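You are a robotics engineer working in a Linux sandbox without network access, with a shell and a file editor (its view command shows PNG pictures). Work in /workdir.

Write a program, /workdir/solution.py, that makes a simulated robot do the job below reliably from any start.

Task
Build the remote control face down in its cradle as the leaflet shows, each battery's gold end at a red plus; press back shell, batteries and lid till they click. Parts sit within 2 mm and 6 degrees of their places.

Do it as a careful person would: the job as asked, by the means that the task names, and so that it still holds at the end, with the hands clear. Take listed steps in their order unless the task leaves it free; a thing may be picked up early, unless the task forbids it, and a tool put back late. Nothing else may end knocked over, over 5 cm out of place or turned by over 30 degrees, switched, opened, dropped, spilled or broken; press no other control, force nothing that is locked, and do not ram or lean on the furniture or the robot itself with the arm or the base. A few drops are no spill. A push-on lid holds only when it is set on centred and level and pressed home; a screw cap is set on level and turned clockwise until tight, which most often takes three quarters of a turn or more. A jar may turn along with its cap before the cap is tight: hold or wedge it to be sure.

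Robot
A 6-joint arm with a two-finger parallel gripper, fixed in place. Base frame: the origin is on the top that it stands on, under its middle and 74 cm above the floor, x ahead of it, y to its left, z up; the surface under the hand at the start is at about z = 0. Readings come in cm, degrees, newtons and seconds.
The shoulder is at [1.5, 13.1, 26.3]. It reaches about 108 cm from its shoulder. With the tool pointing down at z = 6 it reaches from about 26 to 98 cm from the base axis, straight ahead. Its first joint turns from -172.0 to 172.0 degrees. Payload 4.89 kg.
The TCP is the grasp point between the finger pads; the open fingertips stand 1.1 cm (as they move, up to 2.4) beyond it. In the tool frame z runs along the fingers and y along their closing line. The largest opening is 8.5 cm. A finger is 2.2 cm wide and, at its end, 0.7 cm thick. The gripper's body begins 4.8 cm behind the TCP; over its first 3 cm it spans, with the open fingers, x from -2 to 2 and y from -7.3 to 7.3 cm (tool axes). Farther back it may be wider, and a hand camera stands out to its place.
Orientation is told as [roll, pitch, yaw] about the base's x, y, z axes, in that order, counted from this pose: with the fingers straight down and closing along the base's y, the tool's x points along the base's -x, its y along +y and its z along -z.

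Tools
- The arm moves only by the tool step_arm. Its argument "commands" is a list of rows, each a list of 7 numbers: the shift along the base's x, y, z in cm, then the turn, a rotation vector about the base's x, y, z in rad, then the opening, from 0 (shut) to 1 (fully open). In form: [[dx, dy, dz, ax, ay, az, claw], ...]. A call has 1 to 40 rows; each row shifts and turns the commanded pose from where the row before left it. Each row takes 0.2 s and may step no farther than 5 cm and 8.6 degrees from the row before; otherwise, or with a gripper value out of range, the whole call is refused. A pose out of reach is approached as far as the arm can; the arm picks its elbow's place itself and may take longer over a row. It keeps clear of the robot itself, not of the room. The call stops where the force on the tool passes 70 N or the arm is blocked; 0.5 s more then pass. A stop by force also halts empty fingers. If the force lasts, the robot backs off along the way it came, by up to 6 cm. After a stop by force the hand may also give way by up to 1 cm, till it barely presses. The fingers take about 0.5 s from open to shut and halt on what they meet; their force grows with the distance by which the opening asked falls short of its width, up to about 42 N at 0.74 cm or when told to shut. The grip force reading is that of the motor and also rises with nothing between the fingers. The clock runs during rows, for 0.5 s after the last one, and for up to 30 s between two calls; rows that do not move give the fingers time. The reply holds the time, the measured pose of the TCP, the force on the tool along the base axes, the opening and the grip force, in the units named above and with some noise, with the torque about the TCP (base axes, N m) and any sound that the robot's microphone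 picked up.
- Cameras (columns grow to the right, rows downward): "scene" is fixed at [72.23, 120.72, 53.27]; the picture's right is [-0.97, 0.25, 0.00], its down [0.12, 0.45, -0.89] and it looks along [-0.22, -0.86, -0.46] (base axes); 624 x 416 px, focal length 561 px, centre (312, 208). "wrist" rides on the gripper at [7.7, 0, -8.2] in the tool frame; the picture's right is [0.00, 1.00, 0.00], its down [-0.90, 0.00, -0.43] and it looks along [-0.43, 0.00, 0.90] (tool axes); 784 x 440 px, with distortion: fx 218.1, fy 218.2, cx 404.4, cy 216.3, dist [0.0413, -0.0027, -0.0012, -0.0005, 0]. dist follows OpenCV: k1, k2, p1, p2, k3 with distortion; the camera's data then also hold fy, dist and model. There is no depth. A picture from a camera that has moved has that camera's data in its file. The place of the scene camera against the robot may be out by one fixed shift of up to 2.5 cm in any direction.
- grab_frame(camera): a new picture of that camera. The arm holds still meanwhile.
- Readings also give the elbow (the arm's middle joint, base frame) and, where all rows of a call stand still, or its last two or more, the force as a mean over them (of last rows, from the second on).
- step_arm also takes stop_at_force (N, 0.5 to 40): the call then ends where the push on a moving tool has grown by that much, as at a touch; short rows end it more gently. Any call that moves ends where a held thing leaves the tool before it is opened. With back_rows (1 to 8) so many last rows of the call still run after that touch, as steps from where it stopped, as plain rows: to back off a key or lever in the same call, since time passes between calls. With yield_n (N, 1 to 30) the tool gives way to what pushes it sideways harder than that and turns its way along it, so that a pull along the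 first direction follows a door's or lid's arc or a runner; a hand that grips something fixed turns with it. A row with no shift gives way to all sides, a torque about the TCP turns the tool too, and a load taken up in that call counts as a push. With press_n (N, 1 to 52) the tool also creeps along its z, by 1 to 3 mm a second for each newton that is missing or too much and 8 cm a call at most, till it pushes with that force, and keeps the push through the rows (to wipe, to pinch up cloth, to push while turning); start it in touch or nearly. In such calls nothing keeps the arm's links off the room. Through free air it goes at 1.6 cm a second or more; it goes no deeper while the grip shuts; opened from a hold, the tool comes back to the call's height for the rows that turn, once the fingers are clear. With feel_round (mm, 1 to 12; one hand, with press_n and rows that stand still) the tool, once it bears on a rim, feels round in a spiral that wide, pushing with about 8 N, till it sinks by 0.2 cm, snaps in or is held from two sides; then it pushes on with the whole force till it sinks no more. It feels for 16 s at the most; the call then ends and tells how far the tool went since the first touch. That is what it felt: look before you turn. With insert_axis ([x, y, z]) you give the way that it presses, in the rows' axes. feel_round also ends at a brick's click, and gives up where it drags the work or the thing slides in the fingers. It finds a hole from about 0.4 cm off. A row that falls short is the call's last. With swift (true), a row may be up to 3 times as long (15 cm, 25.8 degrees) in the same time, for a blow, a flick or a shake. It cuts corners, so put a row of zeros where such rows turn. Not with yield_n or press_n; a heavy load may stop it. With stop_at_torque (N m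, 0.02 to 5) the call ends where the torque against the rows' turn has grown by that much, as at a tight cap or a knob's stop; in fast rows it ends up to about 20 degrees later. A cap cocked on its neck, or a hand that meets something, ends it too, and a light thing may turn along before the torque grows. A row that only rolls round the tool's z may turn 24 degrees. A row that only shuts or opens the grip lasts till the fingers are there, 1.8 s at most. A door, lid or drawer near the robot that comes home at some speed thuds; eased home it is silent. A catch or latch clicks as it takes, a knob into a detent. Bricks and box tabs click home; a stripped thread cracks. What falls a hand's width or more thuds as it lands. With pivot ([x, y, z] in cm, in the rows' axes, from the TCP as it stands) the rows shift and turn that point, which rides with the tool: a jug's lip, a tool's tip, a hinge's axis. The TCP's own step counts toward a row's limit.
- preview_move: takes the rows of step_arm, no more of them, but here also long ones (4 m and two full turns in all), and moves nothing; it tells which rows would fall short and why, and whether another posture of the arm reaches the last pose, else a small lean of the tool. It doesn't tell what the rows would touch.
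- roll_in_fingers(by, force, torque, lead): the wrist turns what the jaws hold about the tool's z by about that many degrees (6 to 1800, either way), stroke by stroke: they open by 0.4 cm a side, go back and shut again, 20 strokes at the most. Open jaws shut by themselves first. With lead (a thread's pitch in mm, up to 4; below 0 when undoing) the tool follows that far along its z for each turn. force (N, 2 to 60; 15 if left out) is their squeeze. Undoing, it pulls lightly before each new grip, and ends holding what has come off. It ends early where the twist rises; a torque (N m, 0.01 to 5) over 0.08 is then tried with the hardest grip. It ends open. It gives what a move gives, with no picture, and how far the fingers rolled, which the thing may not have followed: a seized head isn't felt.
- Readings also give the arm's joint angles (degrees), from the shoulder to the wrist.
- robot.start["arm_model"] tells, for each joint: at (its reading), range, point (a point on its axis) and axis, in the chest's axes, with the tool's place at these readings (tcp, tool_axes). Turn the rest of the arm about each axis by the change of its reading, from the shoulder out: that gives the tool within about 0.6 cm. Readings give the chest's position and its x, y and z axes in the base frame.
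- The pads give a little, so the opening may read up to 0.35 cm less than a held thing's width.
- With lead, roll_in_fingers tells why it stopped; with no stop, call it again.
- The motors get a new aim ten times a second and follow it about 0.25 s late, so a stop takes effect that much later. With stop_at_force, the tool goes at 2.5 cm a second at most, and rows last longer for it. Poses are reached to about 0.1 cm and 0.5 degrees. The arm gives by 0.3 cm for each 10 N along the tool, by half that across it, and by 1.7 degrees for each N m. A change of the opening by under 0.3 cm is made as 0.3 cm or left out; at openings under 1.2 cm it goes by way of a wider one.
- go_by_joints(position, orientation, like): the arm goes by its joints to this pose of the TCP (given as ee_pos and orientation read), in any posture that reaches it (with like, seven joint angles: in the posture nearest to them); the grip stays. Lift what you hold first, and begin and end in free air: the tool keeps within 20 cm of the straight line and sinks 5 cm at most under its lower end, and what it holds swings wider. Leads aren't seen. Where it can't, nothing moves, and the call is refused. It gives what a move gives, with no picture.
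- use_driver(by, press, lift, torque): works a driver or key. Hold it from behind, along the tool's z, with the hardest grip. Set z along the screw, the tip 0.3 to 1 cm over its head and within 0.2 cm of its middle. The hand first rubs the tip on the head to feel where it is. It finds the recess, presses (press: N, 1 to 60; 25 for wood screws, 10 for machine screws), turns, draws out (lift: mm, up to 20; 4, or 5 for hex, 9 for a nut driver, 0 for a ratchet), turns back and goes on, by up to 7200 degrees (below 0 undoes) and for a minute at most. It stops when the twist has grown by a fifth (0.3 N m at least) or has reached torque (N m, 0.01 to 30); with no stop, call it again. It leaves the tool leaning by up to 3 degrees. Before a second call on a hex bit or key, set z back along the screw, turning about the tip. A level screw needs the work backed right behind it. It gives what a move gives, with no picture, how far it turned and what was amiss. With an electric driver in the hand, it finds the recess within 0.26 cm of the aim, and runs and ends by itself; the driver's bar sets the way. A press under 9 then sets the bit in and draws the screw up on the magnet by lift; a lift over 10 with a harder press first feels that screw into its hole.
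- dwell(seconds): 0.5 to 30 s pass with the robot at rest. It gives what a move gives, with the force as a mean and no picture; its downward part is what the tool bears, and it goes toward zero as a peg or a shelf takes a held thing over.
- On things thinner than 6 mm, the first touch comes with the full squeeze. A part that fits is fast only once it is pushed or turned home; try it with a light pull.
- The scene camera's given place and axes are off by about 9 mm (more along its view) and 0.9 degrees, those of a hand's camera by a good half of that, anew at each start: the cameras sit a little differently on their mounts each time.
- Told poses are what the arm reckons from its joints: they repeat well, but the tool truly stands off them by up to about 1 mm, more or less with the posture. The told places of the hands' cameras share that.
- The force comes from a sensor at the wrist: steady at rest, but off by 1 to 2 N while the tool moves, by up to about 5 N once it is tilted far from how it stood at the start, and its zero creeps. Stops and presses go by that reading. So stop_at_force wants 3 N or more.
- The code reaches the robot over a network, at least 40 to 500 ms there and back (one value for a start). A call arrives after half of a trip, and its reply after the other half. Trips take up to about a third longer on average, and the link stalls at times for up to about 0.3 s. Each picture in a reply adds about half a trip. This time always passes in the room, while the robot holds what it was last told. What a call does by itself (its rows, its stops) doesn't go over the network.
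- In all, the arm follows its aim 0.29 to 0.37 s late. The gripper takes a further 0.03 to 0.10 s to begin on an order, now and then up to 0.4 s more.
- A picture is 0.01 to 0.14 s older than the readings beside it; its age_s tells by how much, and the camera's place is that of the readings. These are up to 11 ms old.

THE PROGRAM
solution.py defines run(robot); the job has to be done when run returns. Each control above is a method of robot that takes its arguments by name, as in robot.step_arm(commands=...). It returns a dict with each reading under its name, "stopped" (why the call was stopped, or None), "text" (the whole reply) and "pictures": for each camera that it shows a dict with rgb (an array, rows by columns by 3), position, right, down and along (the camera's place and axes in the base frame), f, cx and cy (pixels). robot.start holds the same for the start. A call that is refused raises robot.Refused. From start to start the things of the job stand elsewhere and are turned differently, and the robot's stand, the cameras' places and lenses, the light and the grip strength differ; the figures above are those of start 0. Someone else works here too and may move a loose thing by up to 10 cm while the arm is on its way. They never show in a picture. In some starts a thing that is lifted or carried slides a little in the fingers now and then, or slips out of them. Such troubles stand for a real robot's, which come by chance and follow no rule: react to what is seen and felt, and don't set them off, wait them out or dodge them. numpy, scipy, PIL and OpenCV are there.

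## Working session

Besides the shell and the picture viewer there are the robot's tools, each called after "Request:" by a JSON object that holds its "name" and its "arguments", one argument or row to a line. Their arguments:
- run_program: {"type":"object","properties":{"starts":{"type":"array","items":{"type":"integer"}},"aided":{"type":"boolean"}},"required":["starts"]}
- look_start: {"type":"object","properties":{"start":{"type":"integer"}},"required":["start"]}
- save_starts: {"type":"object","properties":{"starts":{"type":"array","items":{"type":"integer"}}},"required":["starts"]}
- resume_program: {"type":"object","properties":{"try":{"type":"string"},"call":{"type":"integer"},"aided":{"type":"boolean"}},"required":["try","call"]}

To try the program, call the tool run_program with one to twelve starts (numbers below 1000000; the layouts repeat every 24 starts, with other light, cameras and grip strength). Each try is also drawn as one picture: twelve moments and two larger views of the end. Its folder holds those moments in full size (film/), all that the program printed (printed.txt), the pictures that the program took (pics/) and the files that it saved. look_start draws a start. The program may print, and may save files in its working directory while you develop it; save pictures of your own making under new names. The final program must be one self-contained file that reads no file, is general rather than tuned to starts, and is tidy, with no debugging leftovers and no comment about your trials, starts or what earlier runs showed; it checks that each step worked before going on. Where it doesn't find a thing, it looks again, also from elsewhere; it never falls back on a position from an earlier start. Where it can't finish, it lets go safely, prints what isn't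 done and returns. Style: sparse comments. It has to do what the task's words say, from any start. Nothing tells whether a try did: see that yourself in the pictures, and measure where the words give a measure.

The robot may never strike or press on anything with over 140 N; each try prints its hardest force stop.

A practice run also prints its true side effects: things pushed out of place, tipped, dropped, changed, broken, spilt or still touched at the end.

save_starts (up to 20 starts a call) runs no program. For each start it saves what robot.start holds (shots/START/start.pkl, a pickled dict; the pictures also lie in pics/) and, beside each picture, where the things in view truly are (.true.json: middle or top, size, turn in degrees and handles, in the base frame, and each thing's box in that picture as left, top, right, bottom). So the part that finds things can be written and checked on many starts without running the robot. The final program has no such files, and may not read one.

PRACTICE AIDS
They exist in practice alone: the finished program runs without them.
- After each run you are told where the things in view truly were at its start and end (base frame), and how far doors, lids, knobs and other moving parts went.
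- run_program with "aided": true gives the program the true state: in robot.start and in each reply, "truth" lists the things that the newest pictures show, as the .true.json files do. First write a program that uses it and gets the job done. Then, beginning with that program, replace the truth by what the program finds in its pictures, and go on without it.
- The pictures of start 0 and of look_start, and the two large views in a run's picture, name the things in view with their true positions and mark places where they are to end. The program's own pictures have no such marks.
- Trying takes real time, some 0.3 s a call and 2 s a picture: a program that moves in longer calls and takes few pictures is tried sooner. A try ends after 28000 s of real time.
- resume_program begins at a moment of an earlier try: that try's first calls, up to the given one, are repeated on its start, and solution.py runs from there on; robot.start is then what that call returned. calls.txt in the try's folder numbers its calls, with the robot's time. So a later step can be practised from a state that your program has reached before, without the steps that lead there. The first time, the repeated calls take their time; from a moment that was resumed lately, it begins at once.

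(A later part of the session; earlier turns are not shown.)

```bash
cd /workdir; ls; wc -l src/*; cat solution.py; df -h /workdir | tail -1
```

```text
dev
pics
runs
shots
solution.py
src
start0
tmp
      0 src/__pycache__
     68 src/a_base.py
    107 src/b_shape.py
    104 src/c_parts.py
    185 src/d_fit.py
     23 src/dev_log.py
    155 src/e_arm.py
    109 src/f_world.py
    177 src/g_find.py
     63 src/h_station.py
    135 src/i_survey.py
    114 src/j_grips.py
    221 src/k_hands.py
    257 src/k_plan.py
    253 src/l_job.py
   1971 total
import sys; sys.path[:0]=['/workdir/src','/workdir/dev']
from ck import *
def run(robot):
    b=restore(robot,'047_start80','battery_lid'); b.reply=robot.start if 'ee_pos' in robot.start else robot.dwell(seconds=.5)
    b.aim=b.tool; b.opening=2.81; w=b.width; seat=b.seat(LID_STEP); lid=b.parts['battery lid']
    stand=flat(39.61,9.13,1.63,-134.3)
    b.look(); b.grip(3.58); b.move(backed(b.aim,4)); lid.score=.8
    rest=raised(seat,.15); lid.pose=rest
    best=lambda gs:min(gs,key=lambda g:b.awkward(rest@g.pose,4)+b.awkward(stand@g.pose,4))
    g55=best([grip_at((0,0,0),y,3.08,0,55,0,0) for y in both(90)])
    G={'A':best(FITTING_GRIPS[LID][:2]),'C':best([grip_at((0,0,0),y,3.08,.28,45,0,0) for y in both(90)])}; G['B']=G['A']; G['C'].ground=None
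    def to_stand(quick):
        for k in range(3 if quick else 0):
            b.opening=3.6; goal=lid.pose@g55.pose; b.travel(raised(goal,3)); b.settle(raised(goal,.6),.05,2); b.creep(raised(goal,-.4),3,.1)
            b.grip(2.81); b.move(raised(b.aim,1),pace=.5)
            if b.reply['grip_force']>3:
                b.held,b.hold,b.origin=lid,inv(g55.pose),lid.pose; b.set_down(raised(stand,.05)@g55.pose); lid.pose=stand; lid.score=.8; return
            b.grip(3.6)
        for k in range(8):
            b.locate(lid)
            try:
                plan=b.choose(lid,stand,False)
                if not plan: b.free(lid); continue
                b.take(lid,plan[0],plan[2]); b.set_down(stand@inv(b.hold)); b.locate(lid); return
            except Trouble as t: log('!T',t); b.get_clear()
        raise Trouble('lost')
    res={v:[] for v in G}; quick=True
    def single():
        w=b.width; lid.pose,b.held=b.tool@b.hold,None; b.grip(w+.5); b.load=np.zeros((0,4)); b.move(backed(b.aim,.8),pace=.4,rest=0); b.move(backed(b.aim,2.7),pace=2)
    for n in range(75):
        v='ABC'[n%3]; lid.misses=[]
        try:
            to_stand(quick); quick=False
            b.take(lid,G[v],3.9)
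            if v=='B': b.let_go=single
            b.put(LID_STEP)
            view=b.look(); t=[t for t in b.robot.truth if 'lid' in t['name']]
            P=refine(LID,rest,[view],b.near(lid),(1,2),LEVEL); d=twist_of(inv(rest)@P)
            bad=not t or t[0]['tilt']>5 or np.linalg.norm(np.array(t[0]['centre'])[:2]-rest[:2,3])>.35 or abs(wrap(t[0]['yaw']-yaw_of(seat)))>3
            res[v].append(None if bad else (d[0],d[1],d[5]*57.3)); log('trial',n,v,bad,d)
            if bad: log('!odd',n,v,d,str(t)[22:150]); b.rise_to(HIGH); lid.pose=rest; lid.doubt=4
            else: quick=True; lid.pose=P
        except Trouble as t:
            log('!stop',n,t); b.get_clear(); quick=False
            if str(t)=='lost': break
        b.__dict__.pop('let_go',None)
    for v,r in res.items():
        a=np.abs([x for x in r if x]+[(0,0,0)]); log('RES',v,len(r),'bad',r.count(None),'mean',a.mean(0),'max',a.max(0))
/dev/vda        252G   21G   61G  26% /wc: src/__pycache__: Is a directory
```

```bash
cd /workdir; cat src/a_base.py src/b_shape.py src/c_parts.py
```

```text
"""Builds the remote control in its cradle. Lengths in cm, poses as 4x4 matrices."""
from contextlib import suppress
from functools import cache

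import cv2
import numpy as np
from scipy.spatial.transform import Rotation
from dev_log import log, snap, checkpoint, DEBUG, BUILDER  # dev

UP = np.array([0.0, 0.0, 1.0])


def turn(axis, degrees):
    return Rotation.from_euler(axis, degrees, degrees=True).as_matrix()


def pose(p=(0, 0, 0), R=np.eye(3)):
    T = np.eye(4)
    T[:3, :3], T[:3, 3] = R, p
    return T


def flat(x, y, z, yaw=0.0):
    return pose((x, y, z), turn('z', yaw))


def inv(T):
    return pose(-T[:3, :3].T @ T[:3, 3], T[:3, :3].T)


def apply(T, points):
    return np.asarray(points, float) @ T[:3, :3].T + T[:3, 3]


def nudged(T, twist):
    """T after a small shift and turn given in its own axes."""
    return T @ pose(twist[:3], Rotation.from_rotvec(twist[3:]).as_matrix())


def twist_of(T):
    return np.r_[T[:3, 3], Rotation.from_matrix(T[:3, :3]).as_rotvec()]


def adjoint(T):
    R, p = T[:3, :3], T[:3, 3]
    return np.block([[R, np.cross(p, R.T).T], [np.zeros((3, 3)), R]])


def yaw_of(T):
    return np.degrees(np.arctan2(T[1, 0] - T[0, 1], T[0, 0] + T[1, 1]))


def tilt_of(T):
    return np.degrees(np.arccos(np.clip(T[2, 2], -1, 1)))


def gap(A, B):
    """Distance and angle between two poses."""
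    t = twist_of(inv(A) @ B)
    return np.linalg.norm(t[:3]), np.degrees(np.linalg.norm(t[3:]))


def wrap(degrees):
    return (degrees + 180) % 360 - 180


def unit(v):
    return np.asarray(v, float) / np.linalg.norm(v)
from a_base import *  # dev


# ---------------------------------------------------------------- shapes

def rect(w, h, x=0.0, y=0.0, r=0.0):
    if not r:
        return np.array([(-w, -h), (w, -h), (w, h), (-w, h)]) / 2 + (x, y)
    a = np.radians((np.arange(4)[:, None] * 90 + np.linspace(180, 270, 5)).ravel())
    return np.repeat(rect(w - 2 * r, h - 2 * r, x, y), 5, 0) + r * np.c_[np.cos(a), np.sin(a)]


def disc(r, x=0.0, y=0.0, n=16):
    a = np.arange(n) * 2 * np.pi / n
    return r * np.c_[np.cos(a), np.sin(a)] + (x, y)


class Shape:
    """A body as flat faces; faces that look alike share a tone, and each tone has a paint."""

    def __init__(self):
        self.faces, self.paints = [], []

    def tone(self, paint):
        self.paints.append(paint)
        return len(self.paints) - 1

    def face(self, loops, tone, T):
        self.faces.append(([apply(T, loop) for loop in loops], tone))

    def prism(self, ring, z0, z1, paint, holes=(), top=None, T=np.eye(4)):
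        lower = [np.c_[q, np.full(len(q), z0)] for q in [ring] + [h[::-1] for h in holes]]
        upper = [np.c_[q, np.full(len(q), z1)] for q in [ring if top is None else top] + [h[::-1] for h in holes]]
        self.face(upper, self.tone(paint), T)
        self.face([q[::-1] for q in lower], self.tone(paint), T)
        for a, b in zip(lower, upper):
            for i in range(len(a)):
                if i == 0 or unit(a[i] - a[i - 1]) @ unit(a[i - 1] - a[i - 2]) < 0.8:
                    tone = self.tone(paint)
                self.face([[a[i - 1], a[i], b[i], b[i - 1]]], tone, T)
        return self

    def box(self, w, h, x, y, z0, z1, paint, bevel=0.0):
        self.prism(rect(w, h, x, y), z0, z1 - bevel, paint)
        if bevel:
            self.prism(rect(w, h, x, y), z1 - bevel, z1, paint, top=rect(w - 2 * bevel, h - 2 * bevel, x, y))
        return self

    def mark(self, ring, z, paint):
        self.face([np.c_[ring, np.full(len(ring), z + 0.003)]], self.tone(paint), np.eye(4))
        return self

    def done(self, lead=None):
        """lead: the paint that gives the body away."""
        self.lead = lead or self.paints[0]
        loops = [(i, q) for i, (qs, _) in enumerate(self.faces) for q in qs]
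        self.a = np.vstack([q for _, q in loops])
        self.b = np.vstack([np.roll(q, -1, 0) for _, q in loops])
        self.owner = np.concatenate([np.full(len(q), i) for i, q in loops])
        self.normal = np.array([unit(np.cross(qs[0], np.roll(qs[0], -1, 0)).sum(0)) for qs, _ in self.faces])
        self.anchor = np.array([qs[0][0] for qs, _ in self.faces])
        self.tones = np.array([t for _, t in self.faces])
        self.low, self.high = self.a.min(0), self.a.max(0)
        self.corners = np.array([(x, y, z) for x in (0, 1) for y in (0, 1) for z in (0, 1)]) \
            * (self.high - self.low) + self.low
        self.middle = (self.low + self.high) / 2
        return self

    @cache
    def points(self, step=0.4):
        """Points all along the edges."""
        count = (np.linalg.norm(self.b - self.a, axis=1) / step).astype(int) + 1
        k, edge = spread(0 * count, count)
        points = self.a[edge] + (k / count[edge])[:, None] * (self.b - self.a)[edge]
        return points[np.unique(np.round(2 * points / step), axis=0, return_index=True)[1]]


def spread(first, count):
    """Runs of consecutive integers, and the run that each belongs to."""
    run = np.repeat(np.arange(len(count)), count)
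    return np.arange(len(run)) + (first - np.cumsum(count) + count)[run], run


def render(bodies, f, centre, size):
    """Tone (0 for none, counted on through the bodies) and nearness per pixel for (shape, pose in the lens) pairs."""
    w, h = size
    best, base = np.zeros(w * h, np.int64), 1
    for shape, T in bodies:
        a, b, n = apply(T, shape.a), apply(T, shape.b), shape.normal @ T[:3, :3].T
        d = (n * apply(T, shape.anchor)).sum(1)
        shown = (d < -1e-6) & (np.bincount(shape.owner, a[:, 2] < 0.5) == 0)
        keep = shown[shape.owner]
        a, b, face = f * a[keep, :2] / a[keep, 2:] + centre, f * b[keep, :2] / b[keep, 2:] + centre, shape.owner[keep]
        rows = np.clip(np.ceil(np.sort(np.c_[a[:, 1], b[:, 1]])), 0, h).astype(int)
        y, e = spread(rows[:, 0], rows[:, 1] - rows[:, 0])
        x = a[e, 0] + (y - a[e, 1]) * (b[e, 0] - a[e, 0]) / (b[e, 1] - a[e, 1])
        x = np.clip(np.ceil(x), 0, w).astype(int)
        order = np.argsort((face[e] * h + y) * (w + 1) + x)
        x, y, face = x[order].reshape(-1, 2), y[order][::2], face[e][order][::2]
        plane = n[face] / d[face, None] * 2.0 ** 30
        start = (plane[:, 1] * (y - centre[1]) - plane[:, 0] * centre[0]) / f + plane[:, 2]
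        x, s = spread(x[:, 0], x[:, 1] - x[:, 0])
        near = (start[s] + (plane[:, 0] / f)[s] * x).astype(np.int64)
        np.maximum.at(best, (y * w)[s] + x, near << 14 | (shape.tones[face] + base)[s])
        base += len(shape.paints)
    best = best.reshape(h, w)
    return best & 16383, (best >> 14).astype(np.float32) / 2.0 ** 30
from b_shape import *  # dev


# ---------------------------------------------------------------- the things of the job
# Each stands on z = 0 the way up that it is built in, with y towards the remote's display end.

PITCH = np.array([1.767, 1.955])
CAP, FLANGE, PAD = 0.48, 0.55, 0.8
BAY = -4.477
SIDES = (-1, 1)
ALONG_Y = pose(R=turn('x', -90))


def cradle_shape():
    s = Shape().box(8.25, 19.35, 0, 0, 0, 1.2, 'slate')
    s.mark(np.array([(-0.4, -1.11), (0.4, -1.11), (0.4, -0.13), (1.12, -0.13), (0, 1.1), (-1.12, -0.13),
                     (-0.4, -0.13)]), 1.2, 'yellow')
    for k in SIDES:
        s.box(5.35, 4.87, 0, k * 5.52, 1.2, 1.6, 'slate').box(3.18, 0.84, 0, k * 8.55, 1.2, 2.17, 'slate', 0.24)
        for j in SIDES:
            s.box(0.8, 2.0, j * 3.18, k * 6.1, 1.2, 2.17, 'slate', 0.24)
            s.prism(disc(0.33, j * 3.19, k * 8.79), 1.2, 1.32, 'steel')
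    return s.done()


def front_shape():
    outer, inner = rect(5.46, 16.2, r=0.8), rect(5.06, 15.8, r=0.6)
    holes = [rect(1.43, 1.33, *(PITCH * (i, j))) for i in (-1, 0, 1) for j in (-1, 0, 1)]
    s = Shape().prism(outer, 0, 0.2, 'white', holes + [rect(3.6, 3.2, 0, 5.0)])
    s.prism(np.vstack([[(-1.14, 8.1)], np.roll(outer, 5, 0), [(1.14, 8.1), (1.14, 7.9)], np.roll(inner, 5, 0)[::-1],
                       [(-1.14, 7.9)]]), 0.2, 0.94, 'white')
    for k in SIDES:
        s.prism(disc(0.28, k * 1.8, -3.25), 0.2, 0.65, 'white')
        s.prism(disc(0.16, k * 1.8, -3.25), 0.65, 1.25, 'white', top=disc(0.1, k * 1.8, -3.25))
        s.box(0.27, 2.37, k * 2.366, 5.0, 0.2, 0.52, 'white', 0.08)
        s.box(0.79, 0.34, k * 1.91, 7.23, 0.2, 0.63, 'white', 0.08)
        s.box(0.32, 0.3, k * 1.325, 7.477, 0.2, 0.64, 'white', 0.08)
    return s.box(4.0, 0.06, 0, 2.92, 0.2, 0.3, 'white').done()


def keys_shape(spots, outline, paint):
    s = Shape().prism(np.array(outline), CAP, FLANGE, paint)
    for x, y in PITCH * spots:
        s.prism(rect(1.08, 1.0, x, y), 0, 0.1, paint, top=rect(1.28, 1.2, x, y)).box(1.28, 1.2, x, y, 0.1, CAP, paint)
        s.box(1.05, 1.22, x, y, FLANGE, PAD, paint).mark(disc(0.245, x, y), PAD, 'black')
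    return s.done()


def board_shape():
    s = Shape().prism(rect(4.59, 10.85, r=0.15), 0, 0.13, 'green', [disc(0.21, k * 1.8, -5.04) for k in SIDES])
    s.prism(disc(0.59, 0, -0.39), 0.13, 1.06, 'black').box(1.4, 1.4, 0, 1.81, 0.13, 0.29, 'black')
    s.prism(disc(0.25, -1.5, -2.59), 0.13, 0.85, 'navy')
    return s.prism(disc(0.25, 0, -0.38), 4.68, 5.54, 'grey', T=ALONG_Y).done()


def back_shape():
    outer = rect(5.48, 16.18, r=0.78)
    s = Shape().prism(outer, 1.42, 1.6, 'white', [rect(3.17, 5.52, 0, BAY)])
    s.prism(outer, 0.36, 1.42, 'white', [rect(2.55, 4.86, 0, BAY)]).prism(outer, 0.25, 0.36, 'white')
    s.prism(rect(4.96, 15.7, r=0.55), 0, 0.25, 'white').box(0.25, 3.4, 0, BAY, 0.36, 0.85, 'white')
    arm = np.array([(0.08, 0.08), (0.08, 0.34), (-0.08, 0.34)])
    plus = np.vstack([arm @ turn('z', a)[:2, :2].T for a in (0, 90, 180, 270)])
    for k in SIDES:
        s.mark(plus + (k * 0.71, BAY + k * 1.45), 0.36, 'red')
        s.mark(rect(0.68, 0.16, -k * 0.71, BAY + k * 1.45), 0.36, 'black')
    return s.done()


def battery_shape():
    s = Shape().prism(disc(0.51), -2.145, 0.99, 'black', T=ALONG_Y).prism(disc(0.51), 0.99, 2.07, 'gold', T=ALONG_Y)
    return s.prism(disc(0.15), 2.07, 2.24, 'steel', T=ALONG_Y).done('gold')


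def wooden(*blocks):
    s = Shape()
    for block in blocks:
        s.box(*block, 'wood')
    return s.done()


CRADLE, FRONT, BOARD, BACK, BATTERY = cradle_shape(), front_shape(), board_shape(), back_shape(), battery_shape()
FRAME = Shape().prism(rect(4.36, 4.0), 0, 0.05, 'black', [rect(3.55, 3.07)]) \
    .prism(rect(4.36, 4.0), 0.05, 0.36, 'black', [rect(3.96, 3.6)]).done()
DISPLAY = Shape().box(3.87, 3.48, 0, 0, 0.05, 0.18, 'sage').box(3.87, 2.87, 0, 0.305, 0.18, 0.32, 'white') \
    .box(3.58, 0.5, 0, -1.43, 0.18, 0.32, 'pink').done('white')
ROCKER = keys_shape([(0, -0.5), (0, 0.5)], rect(1.44, 3.7), 'navy')
POWER = keys_shape([(0, 0)], rect(1.44, 1.7), 'orange')
MAT = keys_shape([(0, 1), (0, 0), (1, 0), (-1, -1), (0, -1), (1, -1)],
                 [(-2.487, -2.8), (2.487, -2.8), (2.487, 0.96), (0.92, 0.96), (0.92, 2.8), (-0.92, 2.8),
                  (-0.92, -1.02), (-2.487, -1.02)], 'grey')
WINDOW = Shape().box(2.19, 0.78, 0, 0, 0, 1.15, 'ruby').box(2.88, 0.21, 0, 0.05, 0.01, 0.54, 'ruby').done()
LID = Shape().box(3.08, 5.42, 0, 0, 0, 0.15, 'white') \
    .mark(np.array([(0, 0.12), (0.5, 1.08), (-0.5, 1.08)]), 0.15, 'slate').done()
PLANK = 18.4, 20.0, 0, 0, 0, 0.8
TRAYS = (wooden(PLANK, *((0.36, 0.46, x, y, 0.8, 1.15) for x in (2.31, 3.33, 6.73, 7.74) for y in (0.42, -2.4))),
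         wooden(PLANK, *((3.0, 0.6, 4.6, y, 0.8, 1.62) for y in (4.84, -5.27))))
STANDS = (wooden((1.85, 3.7, 5.1, 5.75, 0.8, 1.53), *((3.2, 0.6, -5.15, y, 0.8, 1.53) for y in (-1.85, 5.7))),
          wooden(*((2.35, 2.15, -5.05, y, 0.8, 1.53) for y in (5.4, -1.98))))
FILTER = Shape().box(5.0, 16.8, 0, 0, 0, 1.6, 'black').done()
SLOPE = 60.0
LEAFLET = Shape()
for row in range(6):
    LEAFLET.prism(rect(42, 5.1, 0, 5.1 * row + 2.55), -0.1, 0, 'print', T=pose(R=turn('x', SLOPE)))
LEAFLET.done()
```

```bash
cd /workdir; cat src/d_fit.py src/e_arm.py src/f_world.py
```

```text
from c_parts import *  # dev


# ---------------------------------------------------------------- fitting shapes to pictures

def blur(image, sigma):
    return cv2.GaussianBlur(image, (0, 0), sigma, borderType=cv2.BORDER_REPLICATE)


def total(image):
    return image[..., 0] + image[..., 1] + image[..., 2]


class Eye:
    """The hand camera's lens, and the correction of its told place."""

    def __init__(self, picture):
        self.f = np.array([picture['f'], picture.get('fy', picture['f'])])
        self.centre = np.array([picture['cx'], picture['cy']])
        self.dist = picture.get('dist', np.zeros(5))
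        self.fix = np.eye(4)
        self.softness = 0.9
        self.table = None

    def pixels(self, x, y):
        k1, k2, p1, p2, k3 = (float(k) for k in self.dist)
        r = np.minimum(x * x + y * y, 9)
        g = 1 + r * (k1 + r * (k2 + r * k3))
        return (self.centre[0] + self.f[0] * (x * g + 2 * p1 * x * y + p2 * (r + 2 * x * x)),
                self.centre[1] + self.f[1] * (y * g + p1 * (r + 2 * y * y) + 2 * p2 * x * y))


class View:
    """A picture, with what of the hand stands in it."""

    def __init__(self, eye, picture, tool=None, hand=()):
        self.eye, self.rgb, self.tool, self.hand, self.cover = eye, picture['rgb'], tool, list(hand), None
        axes = np.c_[picture['right'], picture['down'], picture['along']]
        self.told = pose(picture['position'], Rotation.from_matrix(axes).as_matrix())

    @property
    def lens(self):
        return self.told @ self.eye.fix

    def project(self, points):
        q = apply(inv(self.lens), points)
        z = np.maximum(q[..., 2], 1e-3)
        return self.eye.pixels(q[..., 0] / z, q[..., 1] / z)

    def clear_of_hand(self, points):
        if self.cover is None:
            hand = [(s, inv(self.lens) @ T) for s, T in self.hand]
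            self.cover = render(hand, 100.0, np.array([200.0, 110.0]), (400, 220))[0] > 0
        q = apply(inv(self.lens), points)
        q = np.clip(100 * q[..., :2] / np.maximum(q[..., 2:], 1e-3) + (200.5, 110.5), 0, (399, 219)).astype(int)
        return ~self.cover[q[..., 1], q[..., 0]]

    def sample(self, u, v, soften=0.0):
        image = self.rgb.astype(np.float32)
        u, v = u.astype(np.float32), v.astype(np.float32)
        h, w = image.shape[:2]
        return (cv2.remap(blur(image, soften) if soften else image, u, v, cv2.INTER_CUBIC, None, cv2.BORDER_REPLICATE),
                (u > 1) & (v > 1) & (u < w - 2) & (v < h - 2))


class Patch:
    """The undistorted part of a view round some points, at a given zoom."""

    def __init__(self, view, points, zoom, margin=14):
        eye = view.eye
        self.view, self.f = view, eye.f[0] * zoom
        q = apply(inv(view.lens), points)
        q = np.clip(q[:, :2] / np.maximum(q[:, 2:], 0.5), (-1.8, -1.0), (1.7, 1.0)) * self.f
        self.centre = margin - q.min(0)
        self.size = tuple(int(n) for n in np.ptp(q, axis=0) + 2 * margin)
        self.x, self.y = np.meshgrid(*[(np.arange(n) - c) / self.f for n, c in zip(self.size, self.centre)])
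        soften = max(0.5, 0.9 / zoom)
        self.sigma = zoom * np.hypot(soften, eye.softness)
        self.image, self.valid = view.sample(*eye.pixels(self.x, self.y), soften)
        if view.hand:
            self.valid &= self.draw(view.hand)[0] == 0
        self.reach = np.ones((2 * int(1.7 * self.sigma) + 1,) * 2, np.uint8)
        self.inner = cv2.erode(self.valid.astype(np.uint8), self.reach) > 0

    def draw(self, bodies):
        back = inv(self.view.lens)
        return render([(s, back @ T) for s, T in bodies], self.f, self.centre, self.size)

    def colours(self, tone):
        """The colour that each tone has, locally, in the picture."""
        h, w = tone.shape
        cell = int(3 * self.sigma) + 1
        rows, columns = h // cell + 1, w // cell + 1
        rank = np.cumsum(np.bincount(tone.ravel()) > 0) - 1
        count = rank[-1] + 1
        key = ((rank[tone] * rows + (np.arange(h) // cell)[:, None]) * columns + np.arange(w) // cell).ravel()
        edge = np.zeros((h, w), np.float32)
        edge[1:-1, 1:-1] = (tone[1:-1, 2:] != tone[1:-1, :-2]) | (tone[2:, 1:-1] != tone[:-2, 1:-1])
        weight = self.valid * np.exp(-5 * self.sigma * blur(edge, self.sigma)) + 1e-9

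        def local(values):
            sums = np.bincount(key, values.ravel(), count * rows * columns).astype(np.float32)
            sums = sums.reshape(count, rows, columns)
            wide = cv2.sepFilter2D(sums.reshape(-1, columns), -1, np.float32([0.4, 1, 0.4]), np.float32([1]))
            wide = wide.reshape(sums.shape)
            out = wide + 1e-4 * sums.sum((1, 2), keepdims=True)
            out[:, 1:] += 0.4 * wide[:, :-1]
            out[:, :-1] += 0.4 * wide[:, 1:]
            return out.ravel()

        norm = local(weight) + 1e-12
        means = np.stack([local(weight * self.image[..., c]) / norm for c in range(3)], -1)
        return means[key].reshape(h, w, 3)

    def compare(self, bodies):
        """Draws the bodies in the picture's own colours; gives the slopes and weights for moving the first."""
        tone, near = self.draw(bodies)
        mine = (tone > 0) & (tone <= len(bodies[0][0].paints))
        paint = self.colours(tone)
        front = cv2.dilate(near, self.reach)
        own = cv2.dilate(near * mine, self.reach)
        dx, dy = np.zeros_like(paint), np.zeros_like(paint)
        dx[:, 1:-1] = (paint[:, 2:] - paint[:, :-2]) * (tone[:, 2:] != tone[:, :-2])[..., None]
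        dy[1:-1] = (paint[2:] - paint[:-2]) * (tone[2:] != tone[:-2])[..., None]
        dx, dy = blur(dx, self.sigma) / 2, blur(dy, self.sigma) / 2
        steep = total(dx * dx + dy * dy) * self.sigma ** 2
        rest = self.image - blur(paint, self.sigma)
        dx, dy, rest = (q - cv2.blur(q, (2 * int(3 * self.sigma) + 1,) * 2) for q in (dx, dy, rest))
        noise = blur(total(rest * rest), 1.5 * self.sigma)
        weight = 1 / (6 + noise + 0.12 * blur(steep, 1.5 * self.sigma)) / self.sigma ** 2
        use = self.inner & (own > 0) & (own > 0.998 * front) & (steep > 0.3)
        self.tone, self.mine, self.paint = tone, mine, paint
        return use, own[use], dx[use], dy[use], rest[use], weight[use]

    def equations(self, bodies):
        """Normal equations for a small twist of the first body, in the lens's axes."""
        use, near, dx, dy, rest, weight = self.compare(bodies)
        x, y, zero = self.x[use], self.y[use], np.zeros(len(near))
        du = self.f * np.c_[near, zero, -x * near, -x * y, 1 + x * x, -y]
        dv = self.f * np.c_[zero, near, -y * near, -1 - y * y, x * y, x]
        xx, xy, yy = (weight * total(q) for q in (dx * dx, dx * dy, dy * dy))
        H = du.T @ (xx[:, None] * du + xy[:, None] * dv) + dv.T @ (xy[:, None] * du + yy[:, None] * dv)
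        g = du.T @ (weight * total(dx * rest)) + dv.T @ (weight * total(dy * rest))
        return H, -g


def refine(shape, T, views, others=(), zooms=(0.5, 1, 2), slack=(1, 1, 1, 0.5, 0.5, 0.5), prior=None, rounds=5):
    """Moves the shape till its edges lie on those in the views. slack: how far it may stray from prior, own axes."""
    prior = T if prior is None else prior
    hold = np.diag(1 / np.square(slack))
    for zoom in zooms:
        patches = [Patch(v, apply(T, shape.corners), zoom) for v in views]
        for _ in range(rounds):
            H, g = hold.copy(), -hold @ twist_of(inv(prior) @ T)
            for patch in patches:
                A = adjoint(inv(patch.view.lens) @ T)
                h, b = patch.equations([(shape, T), *others])
                H, g = H + A.T @ h @ A, g + A.T @ b
            step = np.linalg.solve(H, g) * 1.3
            moved = nudged(T, step)
            far = np.abs(apply(moved, shape.corners) - apply(T, shape.corners)).max()
            T = moved
            if far < 0.012 / zoom:
                break
    return T


def calibrate(eye, bodies, views, others=(), zooms=(0.5, 1, 2), rounds=4, doubt=0.1):
    """Corrects the camera's place on the hand and the poses of level (shape, pose) bodies; doubt is in their heights."""
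    poses, levels = [T for _, T in bodies], [flat(*T[:3, 3], yaw_of(T)) for _, T in bodies]
    hold = 1 / np.square([0.4, 0.4, 0.7] + [0.012] * 3 + [3, 3, doubt, 1e-4, 1e-4, 0.3] * len(bodies))
    for zoom in np.repeat(zooms, rounds):
        H = np.diag(hold)
        g = -hold * np.concatenate([twist_of(eye.fix)] + [twist_of(inv(L) @ T) for L, T in zip(levels, poses)])
        placed = [(s, T) for (s, _), T in zip(bodies, poses)]
        for i, (shape, T) in enumerate(placed):
            for view in views:
                patch = Patch(view, apply(T, shape.corners), zoom)
                h, b = patch.equations([placed[i], *placed[:i], *placed[i + 1:], *others])
                J = np.zeros((6, len(g)))
                J[:, :6], J[:, 6 * i + 6:6 * i + 12] = -np.eye(6), adjoint(inv(view.lens) @ T)
                H, g = H + J.T @ h @ J, g + J.T @ b
        step = np.linalg.solve(H, g).reshape(-1, 6) * 1.3
        eye.fix, poses = nudged(eye.fix, step[0]), [nudged(T, d) for T, d in zip(poses, step[1:])]
    return poses
from d_fit import *  # dev


# ---------------------------------------------------------------- the arm

DOWN = np.diag([-1.0, 1.0, -1.0])
MOUNT = pose((7.7, 0, -8.115), turn('y', -25.47) @ turn('z', 90))
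FULL, HALF_TIP = 8.5, 1.08


class Trouble(Exception):
    """A step did not work out."""


def tip_of(width):
    """How far the fingertips stand beyond the TCP at an opening."""
    return np.sqrt(5.7 ** 2 - (width / 2 - 0.55) ** 2) - 3.21 - max(0.045 - width / 60, 0)


def tip_height(T, width):
    """The height of the fingertips' lowest corner."""
    return apply(T, [(k * HALF_TIP, 0, tip_of(width)) for k in SIDES])[:, 2].min()


def hand_shape(width, spare=0.0, cache={}):
    """Fingers and linkage in the tool's axes, grown by spare."""
    key = round(width, 2), spare
    if key not in cache:
        s, tip, inner = Shape(), tip_of(width), max(width / 2 - spare, 0.001)

        def section(k, half, outer, near=inner):
            return rect(2 * (half + spare), outer + spare - near, 0, k * (near + outer + spare) / 2)

        for k in SIDES:
            s.prism(section(k, 1.1, width / 2 + 1.2), tip - 3.8, tip, 'black', top=section(k, 1.1, width / 2 + 0.68))
            s.prism(section(k, 1.9, width / 2 + 3.1), tip - 6.2, tip - 3.8, 'black',
                    top=section(k, 1.2, width / 2 + 1.5))
        cache[key] = s.box(4 + 2 * spare, width + 6.4 + 2 * spare, 0, 0, -9, tip - 6.2, 'black').done()
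    return cache[key]


def swing_and_yaw(T):
    """A tool's pose as its lean from straight down (a rotation vector) and its turn about itself."""
    axis = np.cross(-UP, T[:3, 2])
    swing = axis / max(np.linalg.norm(axis), 1e-9) * np.arccos(np.clip(-T[2, 2], -1, 1))
    return swing, yaw_of(Rotation.from_rotvec(-swing).as_matrix() @ T[:3, :3] @ DOWN)


def downward(x, y, z, yaw, lean=0.0):
    """The tool pointing down; lean raises the camera's side."""
    return pose((x, y, z), turn('z', yaw) @ DOWN @ turn('y', lean))


def backed(T, by):
    return T @ pose((0, 0, -by))


def raised(T, by):
    return pose(UP * by) @ T


class Arm:
    def __init__(self, robot):
        self.robot, self.reply = robot, robot.start
        model = robot.start['arm_model']
        point, axis = np.array(model['point']), np.array(model['axis'])
        plain = point - np.outer(point @ axis[1], axis[1])
        self.shoulder = point[0] + robot.start['chest position']
        self.side = (point[6] - point[0]) @ axis[1]
        self.links = np.linalg.norm(plain[3] - plain[1]), np.linalg.norm(plain[4] - plain[3])
        self.wrist = np.linalg.norm(plain[6, :2] - plain[5, :2]), point[5, 2] - model['tcp'][2]
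        self.bias, self.clicked = np.zeros(3), False
        self.aim, self.opening = self.tool, self.width
        self.eye = Eye(robot.start['pictures']['wrist'])

    @property
    def tool(self):
        return pose(self.reply['ee_pos'] + self.bias, turn('xyz', self.reply['orientation']) @ DOWN)

    @property
    def width(self):
        return self.reply['width']

    def posture(self, T):
        """First and last joint angle and the wrist's points for a pose, or None where it is out of reach."""
        centre = T[:3, 3] - self.wrist[1] * T[:3, 2]
        x, y, _ = centre - self.shoulder
        if np.hypot(x, y) < 24 or np.hypot(*T[:2, 3]) < 26:
            return None
        first = np.arctan2(y, x) - np.arcsin(self.side / np.hypot(x, y))
        left = np.array([-np.sin(first), np.cos(first), 0])
        inward = unit(np.cross(left, T[:3, 2]))
        bend = centre + self.wrist[0] * inward
        end = bend - self.side * left
        last = np.degrees(np.arctan2(-inward @ T[:3, 1], inward @ T[:3, 0]))
        arm = end - self.shoulder
        above = max(arm[2], 0)
        cramped = np.linalg.norm((*arm[:2], above)) < 15.3 + 2.5 * (T[:3, 2] @ left) ** 2 + 0.17 * above
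        if cramped or np.linalg.norm(arm) > sum(self.links) - 0.8 or abs(last) > 172:
            return None
        return np.degrees(first), last, np.array([centre, bend, end, end - 2.5 * left])

    def line(self, A, B, pace=4.5):
        """Poses from A to B, turning the way round that the last joint allows."""
        (s0, y0), (s1, y1) = swing_and_yaw(A), swing_and_yaw(B)
        spin = wrap(y1 - y0)
        a, b = self.posture(A), self.posture(B)
        if a and b:
            spin += 360 * round(((b[0] - b[1]) - (a[0] - a[1]) - spin) / 360)
        angle = abs(spin) + np.degrees(np.linalg.norm(s1 - s0))
        n = int(max(np.linalg.norm(B[:3, 3] - A[:3, 3]) / pace, angle / 8)) + 1
        return [pose(A[:3, 3] + t * (B[:3, 3] - A[:3, 3]),
                     Rotation.from_rotvec(s0 + t * (s1 - s0)).as_matrix() @ turn('z', y0 + t * spin) @ DOWN)
                for t in np.arange(1, n + 1) / n]

    def through(self, *stops, pace=4.5):
        return [T for A, B in zip(stops, stops[1:]) for T in self.line(A, B, pace)]

    def rows(self, poses):
        return [[float(v) for v in (*(B[:3, 3] - A[:3, 3]), *Rotation.from_matrix(B[:3, :3] @ A[:3, :3].T).as_rotvec(),
                                    np.clip(self.opening / FULL, 0, 1))]
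                for A, B in zip([self.aim] + poses, poses)]

    def follow(self, poses, rest=1, **options):
        """Runs through the poses; tells whether the tool arrived unhindered."""
        rows = self.rows(poses + poses[-1:] * rest)
        for i in range(0, len(rows), 40):
            self.reply = self.robot.step_arm(commands=rows[i:i + 40], **options)
            self.clicked |= any(sound in str(self.reply.get('heard')) for sound in ('snap', 'click'))
            if 'heard' in self.reply: log('heard', self.reply['heard'])  # dev
            self.aim = poses[min(i + 39, len(poses) - 1)]
            short = 'short' in self.reply['text'] or gap(self.aim, self.tool)[0] > 2.5
            if self.reply['stopped'] or short:
                self.aim = self.tool
                return False
        if rest and np.linalg.norm(self.reply['ft_force']) < 4:
            self.aim = nudged(self.aim, 0.5 * twist_of(inv(self.aim) @ self.tool))
        return True

    def move(self, *goals, pace=4.5, **options):
        return self.follow(self.through(self.aim, *goals, pace=pace), **options)

    def grip(self, opening):
        self.opening = opening
        self.follow([self.aim] * 3, rest=0)
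        return self.width

    def look(self):
        picture = self.robot.grab_frame(camera='wrist')['pictures']['wrist']
        view = View(self.eye, picture)
        view.tool, view.width = view.told @ inv(MOUNT), self.width
        view.hand = [(hand_shape(self.width, 0.15), view.tool)]
        change = 0.5 * (view.tool[:3, 3] - self.tool[:3, 3])
        self.bias = self.bias + change
        return view
from e_arm import *  # dev


# ---------------------------------------------------------------- moving about the station

HIGH = 5.0


def hand_balls(width):
    """Centres and radii of balls that cover the hand, in the tool's axes."""
    tip = tip_of(width)
    pairs = [(0, width / 2 + 0.35, tip - 0.9, 1.3), (0, width / 2 + 0.7, tip - 3, 1.4),
             (0, width / 2 + 1.3, tip - 6, 2.2), (0, 4.6, -8.5, 2.6)]
    return np.array([(x, k * y, z, r) for x, y, z, r in pairs for k in SIDES]
                    + [(0, 0, -11, 4.2), (0, 0, -17, 4.2), (-4.4, 0, -11, 2.8), (8.4, 0, -9.8, 2.2)])


class Relief:
    """The heights of all that is known round a spot."""

    def __init__(self, bodies, spot, half=14, scale=10):
        self.spot, self.scale, self.n = spot, scale, int(half * scale)
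        far, n = 600.0, self.n
        back = inv(pose((*spot[:2], far), np.diag([1.0, -1, -1])))
        near = render([(s, back @ T) for s, T in bodies], far * scale, np.array([n, n]), (2 * n + 1, 2 * n + 1))[1]
        self.heights, self.grown = np.maximum(far - 1 / np.maximum(near, 0.5 / far), 0), {}

    def under(self, points, margin=0.1):
        """The greatest height within margin of each point."""
        if margin not in self.grown:
            k = 2 * round(margin * self.scale) + 1
            self.grown[margin] = cv2.dilate(self.heights, cv2.getStructuringElement(cv2.MORPH_ELLIPSE, (k, k)))
        q = np.clip(np.round((points[..., :2] - self.spot[:2]) * (1, -1) * self.scale) + self.n, 0, 2 * self.n).astype(int)
        return self.grown[margin][q[..., 1], q[..., 0]]

    def clearance(self, points, margin=0.1):
        return (points[..., 2] - self.under(points, margin)).min()


class Mover(Arm):
    """The arm, keeping clear of the leaflets and of what lies on the table."""

    def __init__(self, robot):
        super().__init__(robot)
        self.leaflets, self.load = [], np.zeros((0, 4))
        self.home = np.array([55.0, 5.0, 40.0])

    def room(self, T, width=None):
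        """Least distance of hand, load and wrist from the leaflets; below 0 also where the pose is out of reach."""
        posture = self.posture(T)
        if not posture:
            return -1.0
        balls = np.vstack([hand_balls(self.opening if width is None else width), self.load])
        points = np.vstack([apply(T, balls[:, :3]), posture[2]])
        radii = np.r_[balls[:, 3], np.full(len(posture[2]), 5.0)]
        least = min((points[:, 2] - radii)[6:12].min() + 1, posture[2][:, 2].min() - 7)
        for P in self.leaflets:
            q = apply(inv(P @ pose(R=turn('x', SLOPE))), points)
            away = q - np.clip(q, (-22, -5, -14), (22, 30.6, 0))
            least = min(least, (np.linalg.norm(away, axis=1) - radii).min())
        return least

    def lowest(self, T, relief=None):
        """The least height of hand and load over the table, or over a relief."""
        balls = np.vstack([hand_balls(self.opening), self.load])
        centres = apply(T, balls[:, :3])
        return (centres[:, 2] - balls[:, 3] - (np.maximum(relief.under(centres, 1.5), 1.2) if relief else 0)).min()

    def scene(self):
        return []

    def landscape(self, spot, half=28):
        return Relief([b for b in self.scene() if b[0] is not LEAFLET], spot, half, 3)

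    def travel(self, goal):
        """Goes through free air, by way of home as far as that is needed."""
        for attempt in range(3):
            ends = [raised(T, max(HIGH - self.lowest(T), 0)) for T in (self.aim, goal)]
            room = min(2.0, *(self.room(T) - 0.05 for T in ends))
            for share in (0, 0.08, 0.2, 0.4, 0.7, 1)[2 * attempt:]:
                via = [pose(T[:3, 3] + share * (self.home - T[:3, 3]), T[:3, :3]) for T in ends]
                path = self.through(ends[0], *via * bool(share), ends[1])
                if all(self.room(T) > room and self.lowest(T) > HIGH - 0.2 for T in path):
                    break
            else:
                raise Trouble('no free way for the arm')
            if self.follow(self.through(self.aim, ends[0]) + path + self.through(ends[1], goal)):
                return
        raise Trouble('the arm did not get to where it was sent')

    def stance(self, place, target, yaw):
        """A free pose of the tool from which the camera, at about that place, sees the target."""
        relief = self.landscape(place)
        for shift in (0, 2, 4, 7, 11, 16):
            at = place + shift * unit(self.home - place)
            for spin in (0, 30, -30, 60, -60, 180, 90, -90, 135, -135):
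                ahead, _, below = turn('z', -yaw - spin) @ (target - at)
                for tip in (0, -10, 10, -22):
                    T = downward(0, 0, 0, yaw + spin, 9 - np.degrees(np.arctan2(ahead, -below)) + tip)
                    T[:3, 3] = at - T[:3, :3] @ MOUNT[:3, 3]
                    x, _, z = apply(inv(T @ MOUNT), target)
                    if abs(x) < 0.8 * z and T[2, 2] < -0.7 and self.room(T) > 2 \
                            and self.lowest(T) > 3.5 and self.lowest(T, relief) > 0.6:
                        return T
        raise Trouble('no place to look from')

    def look_at(self, target, yaw, back=0.0, side=0.0, height=13.5):
        self.travel(self.stance(target + turn('z', yaw) @ (-back, side, height), target, yaw))
        return self.look()
```

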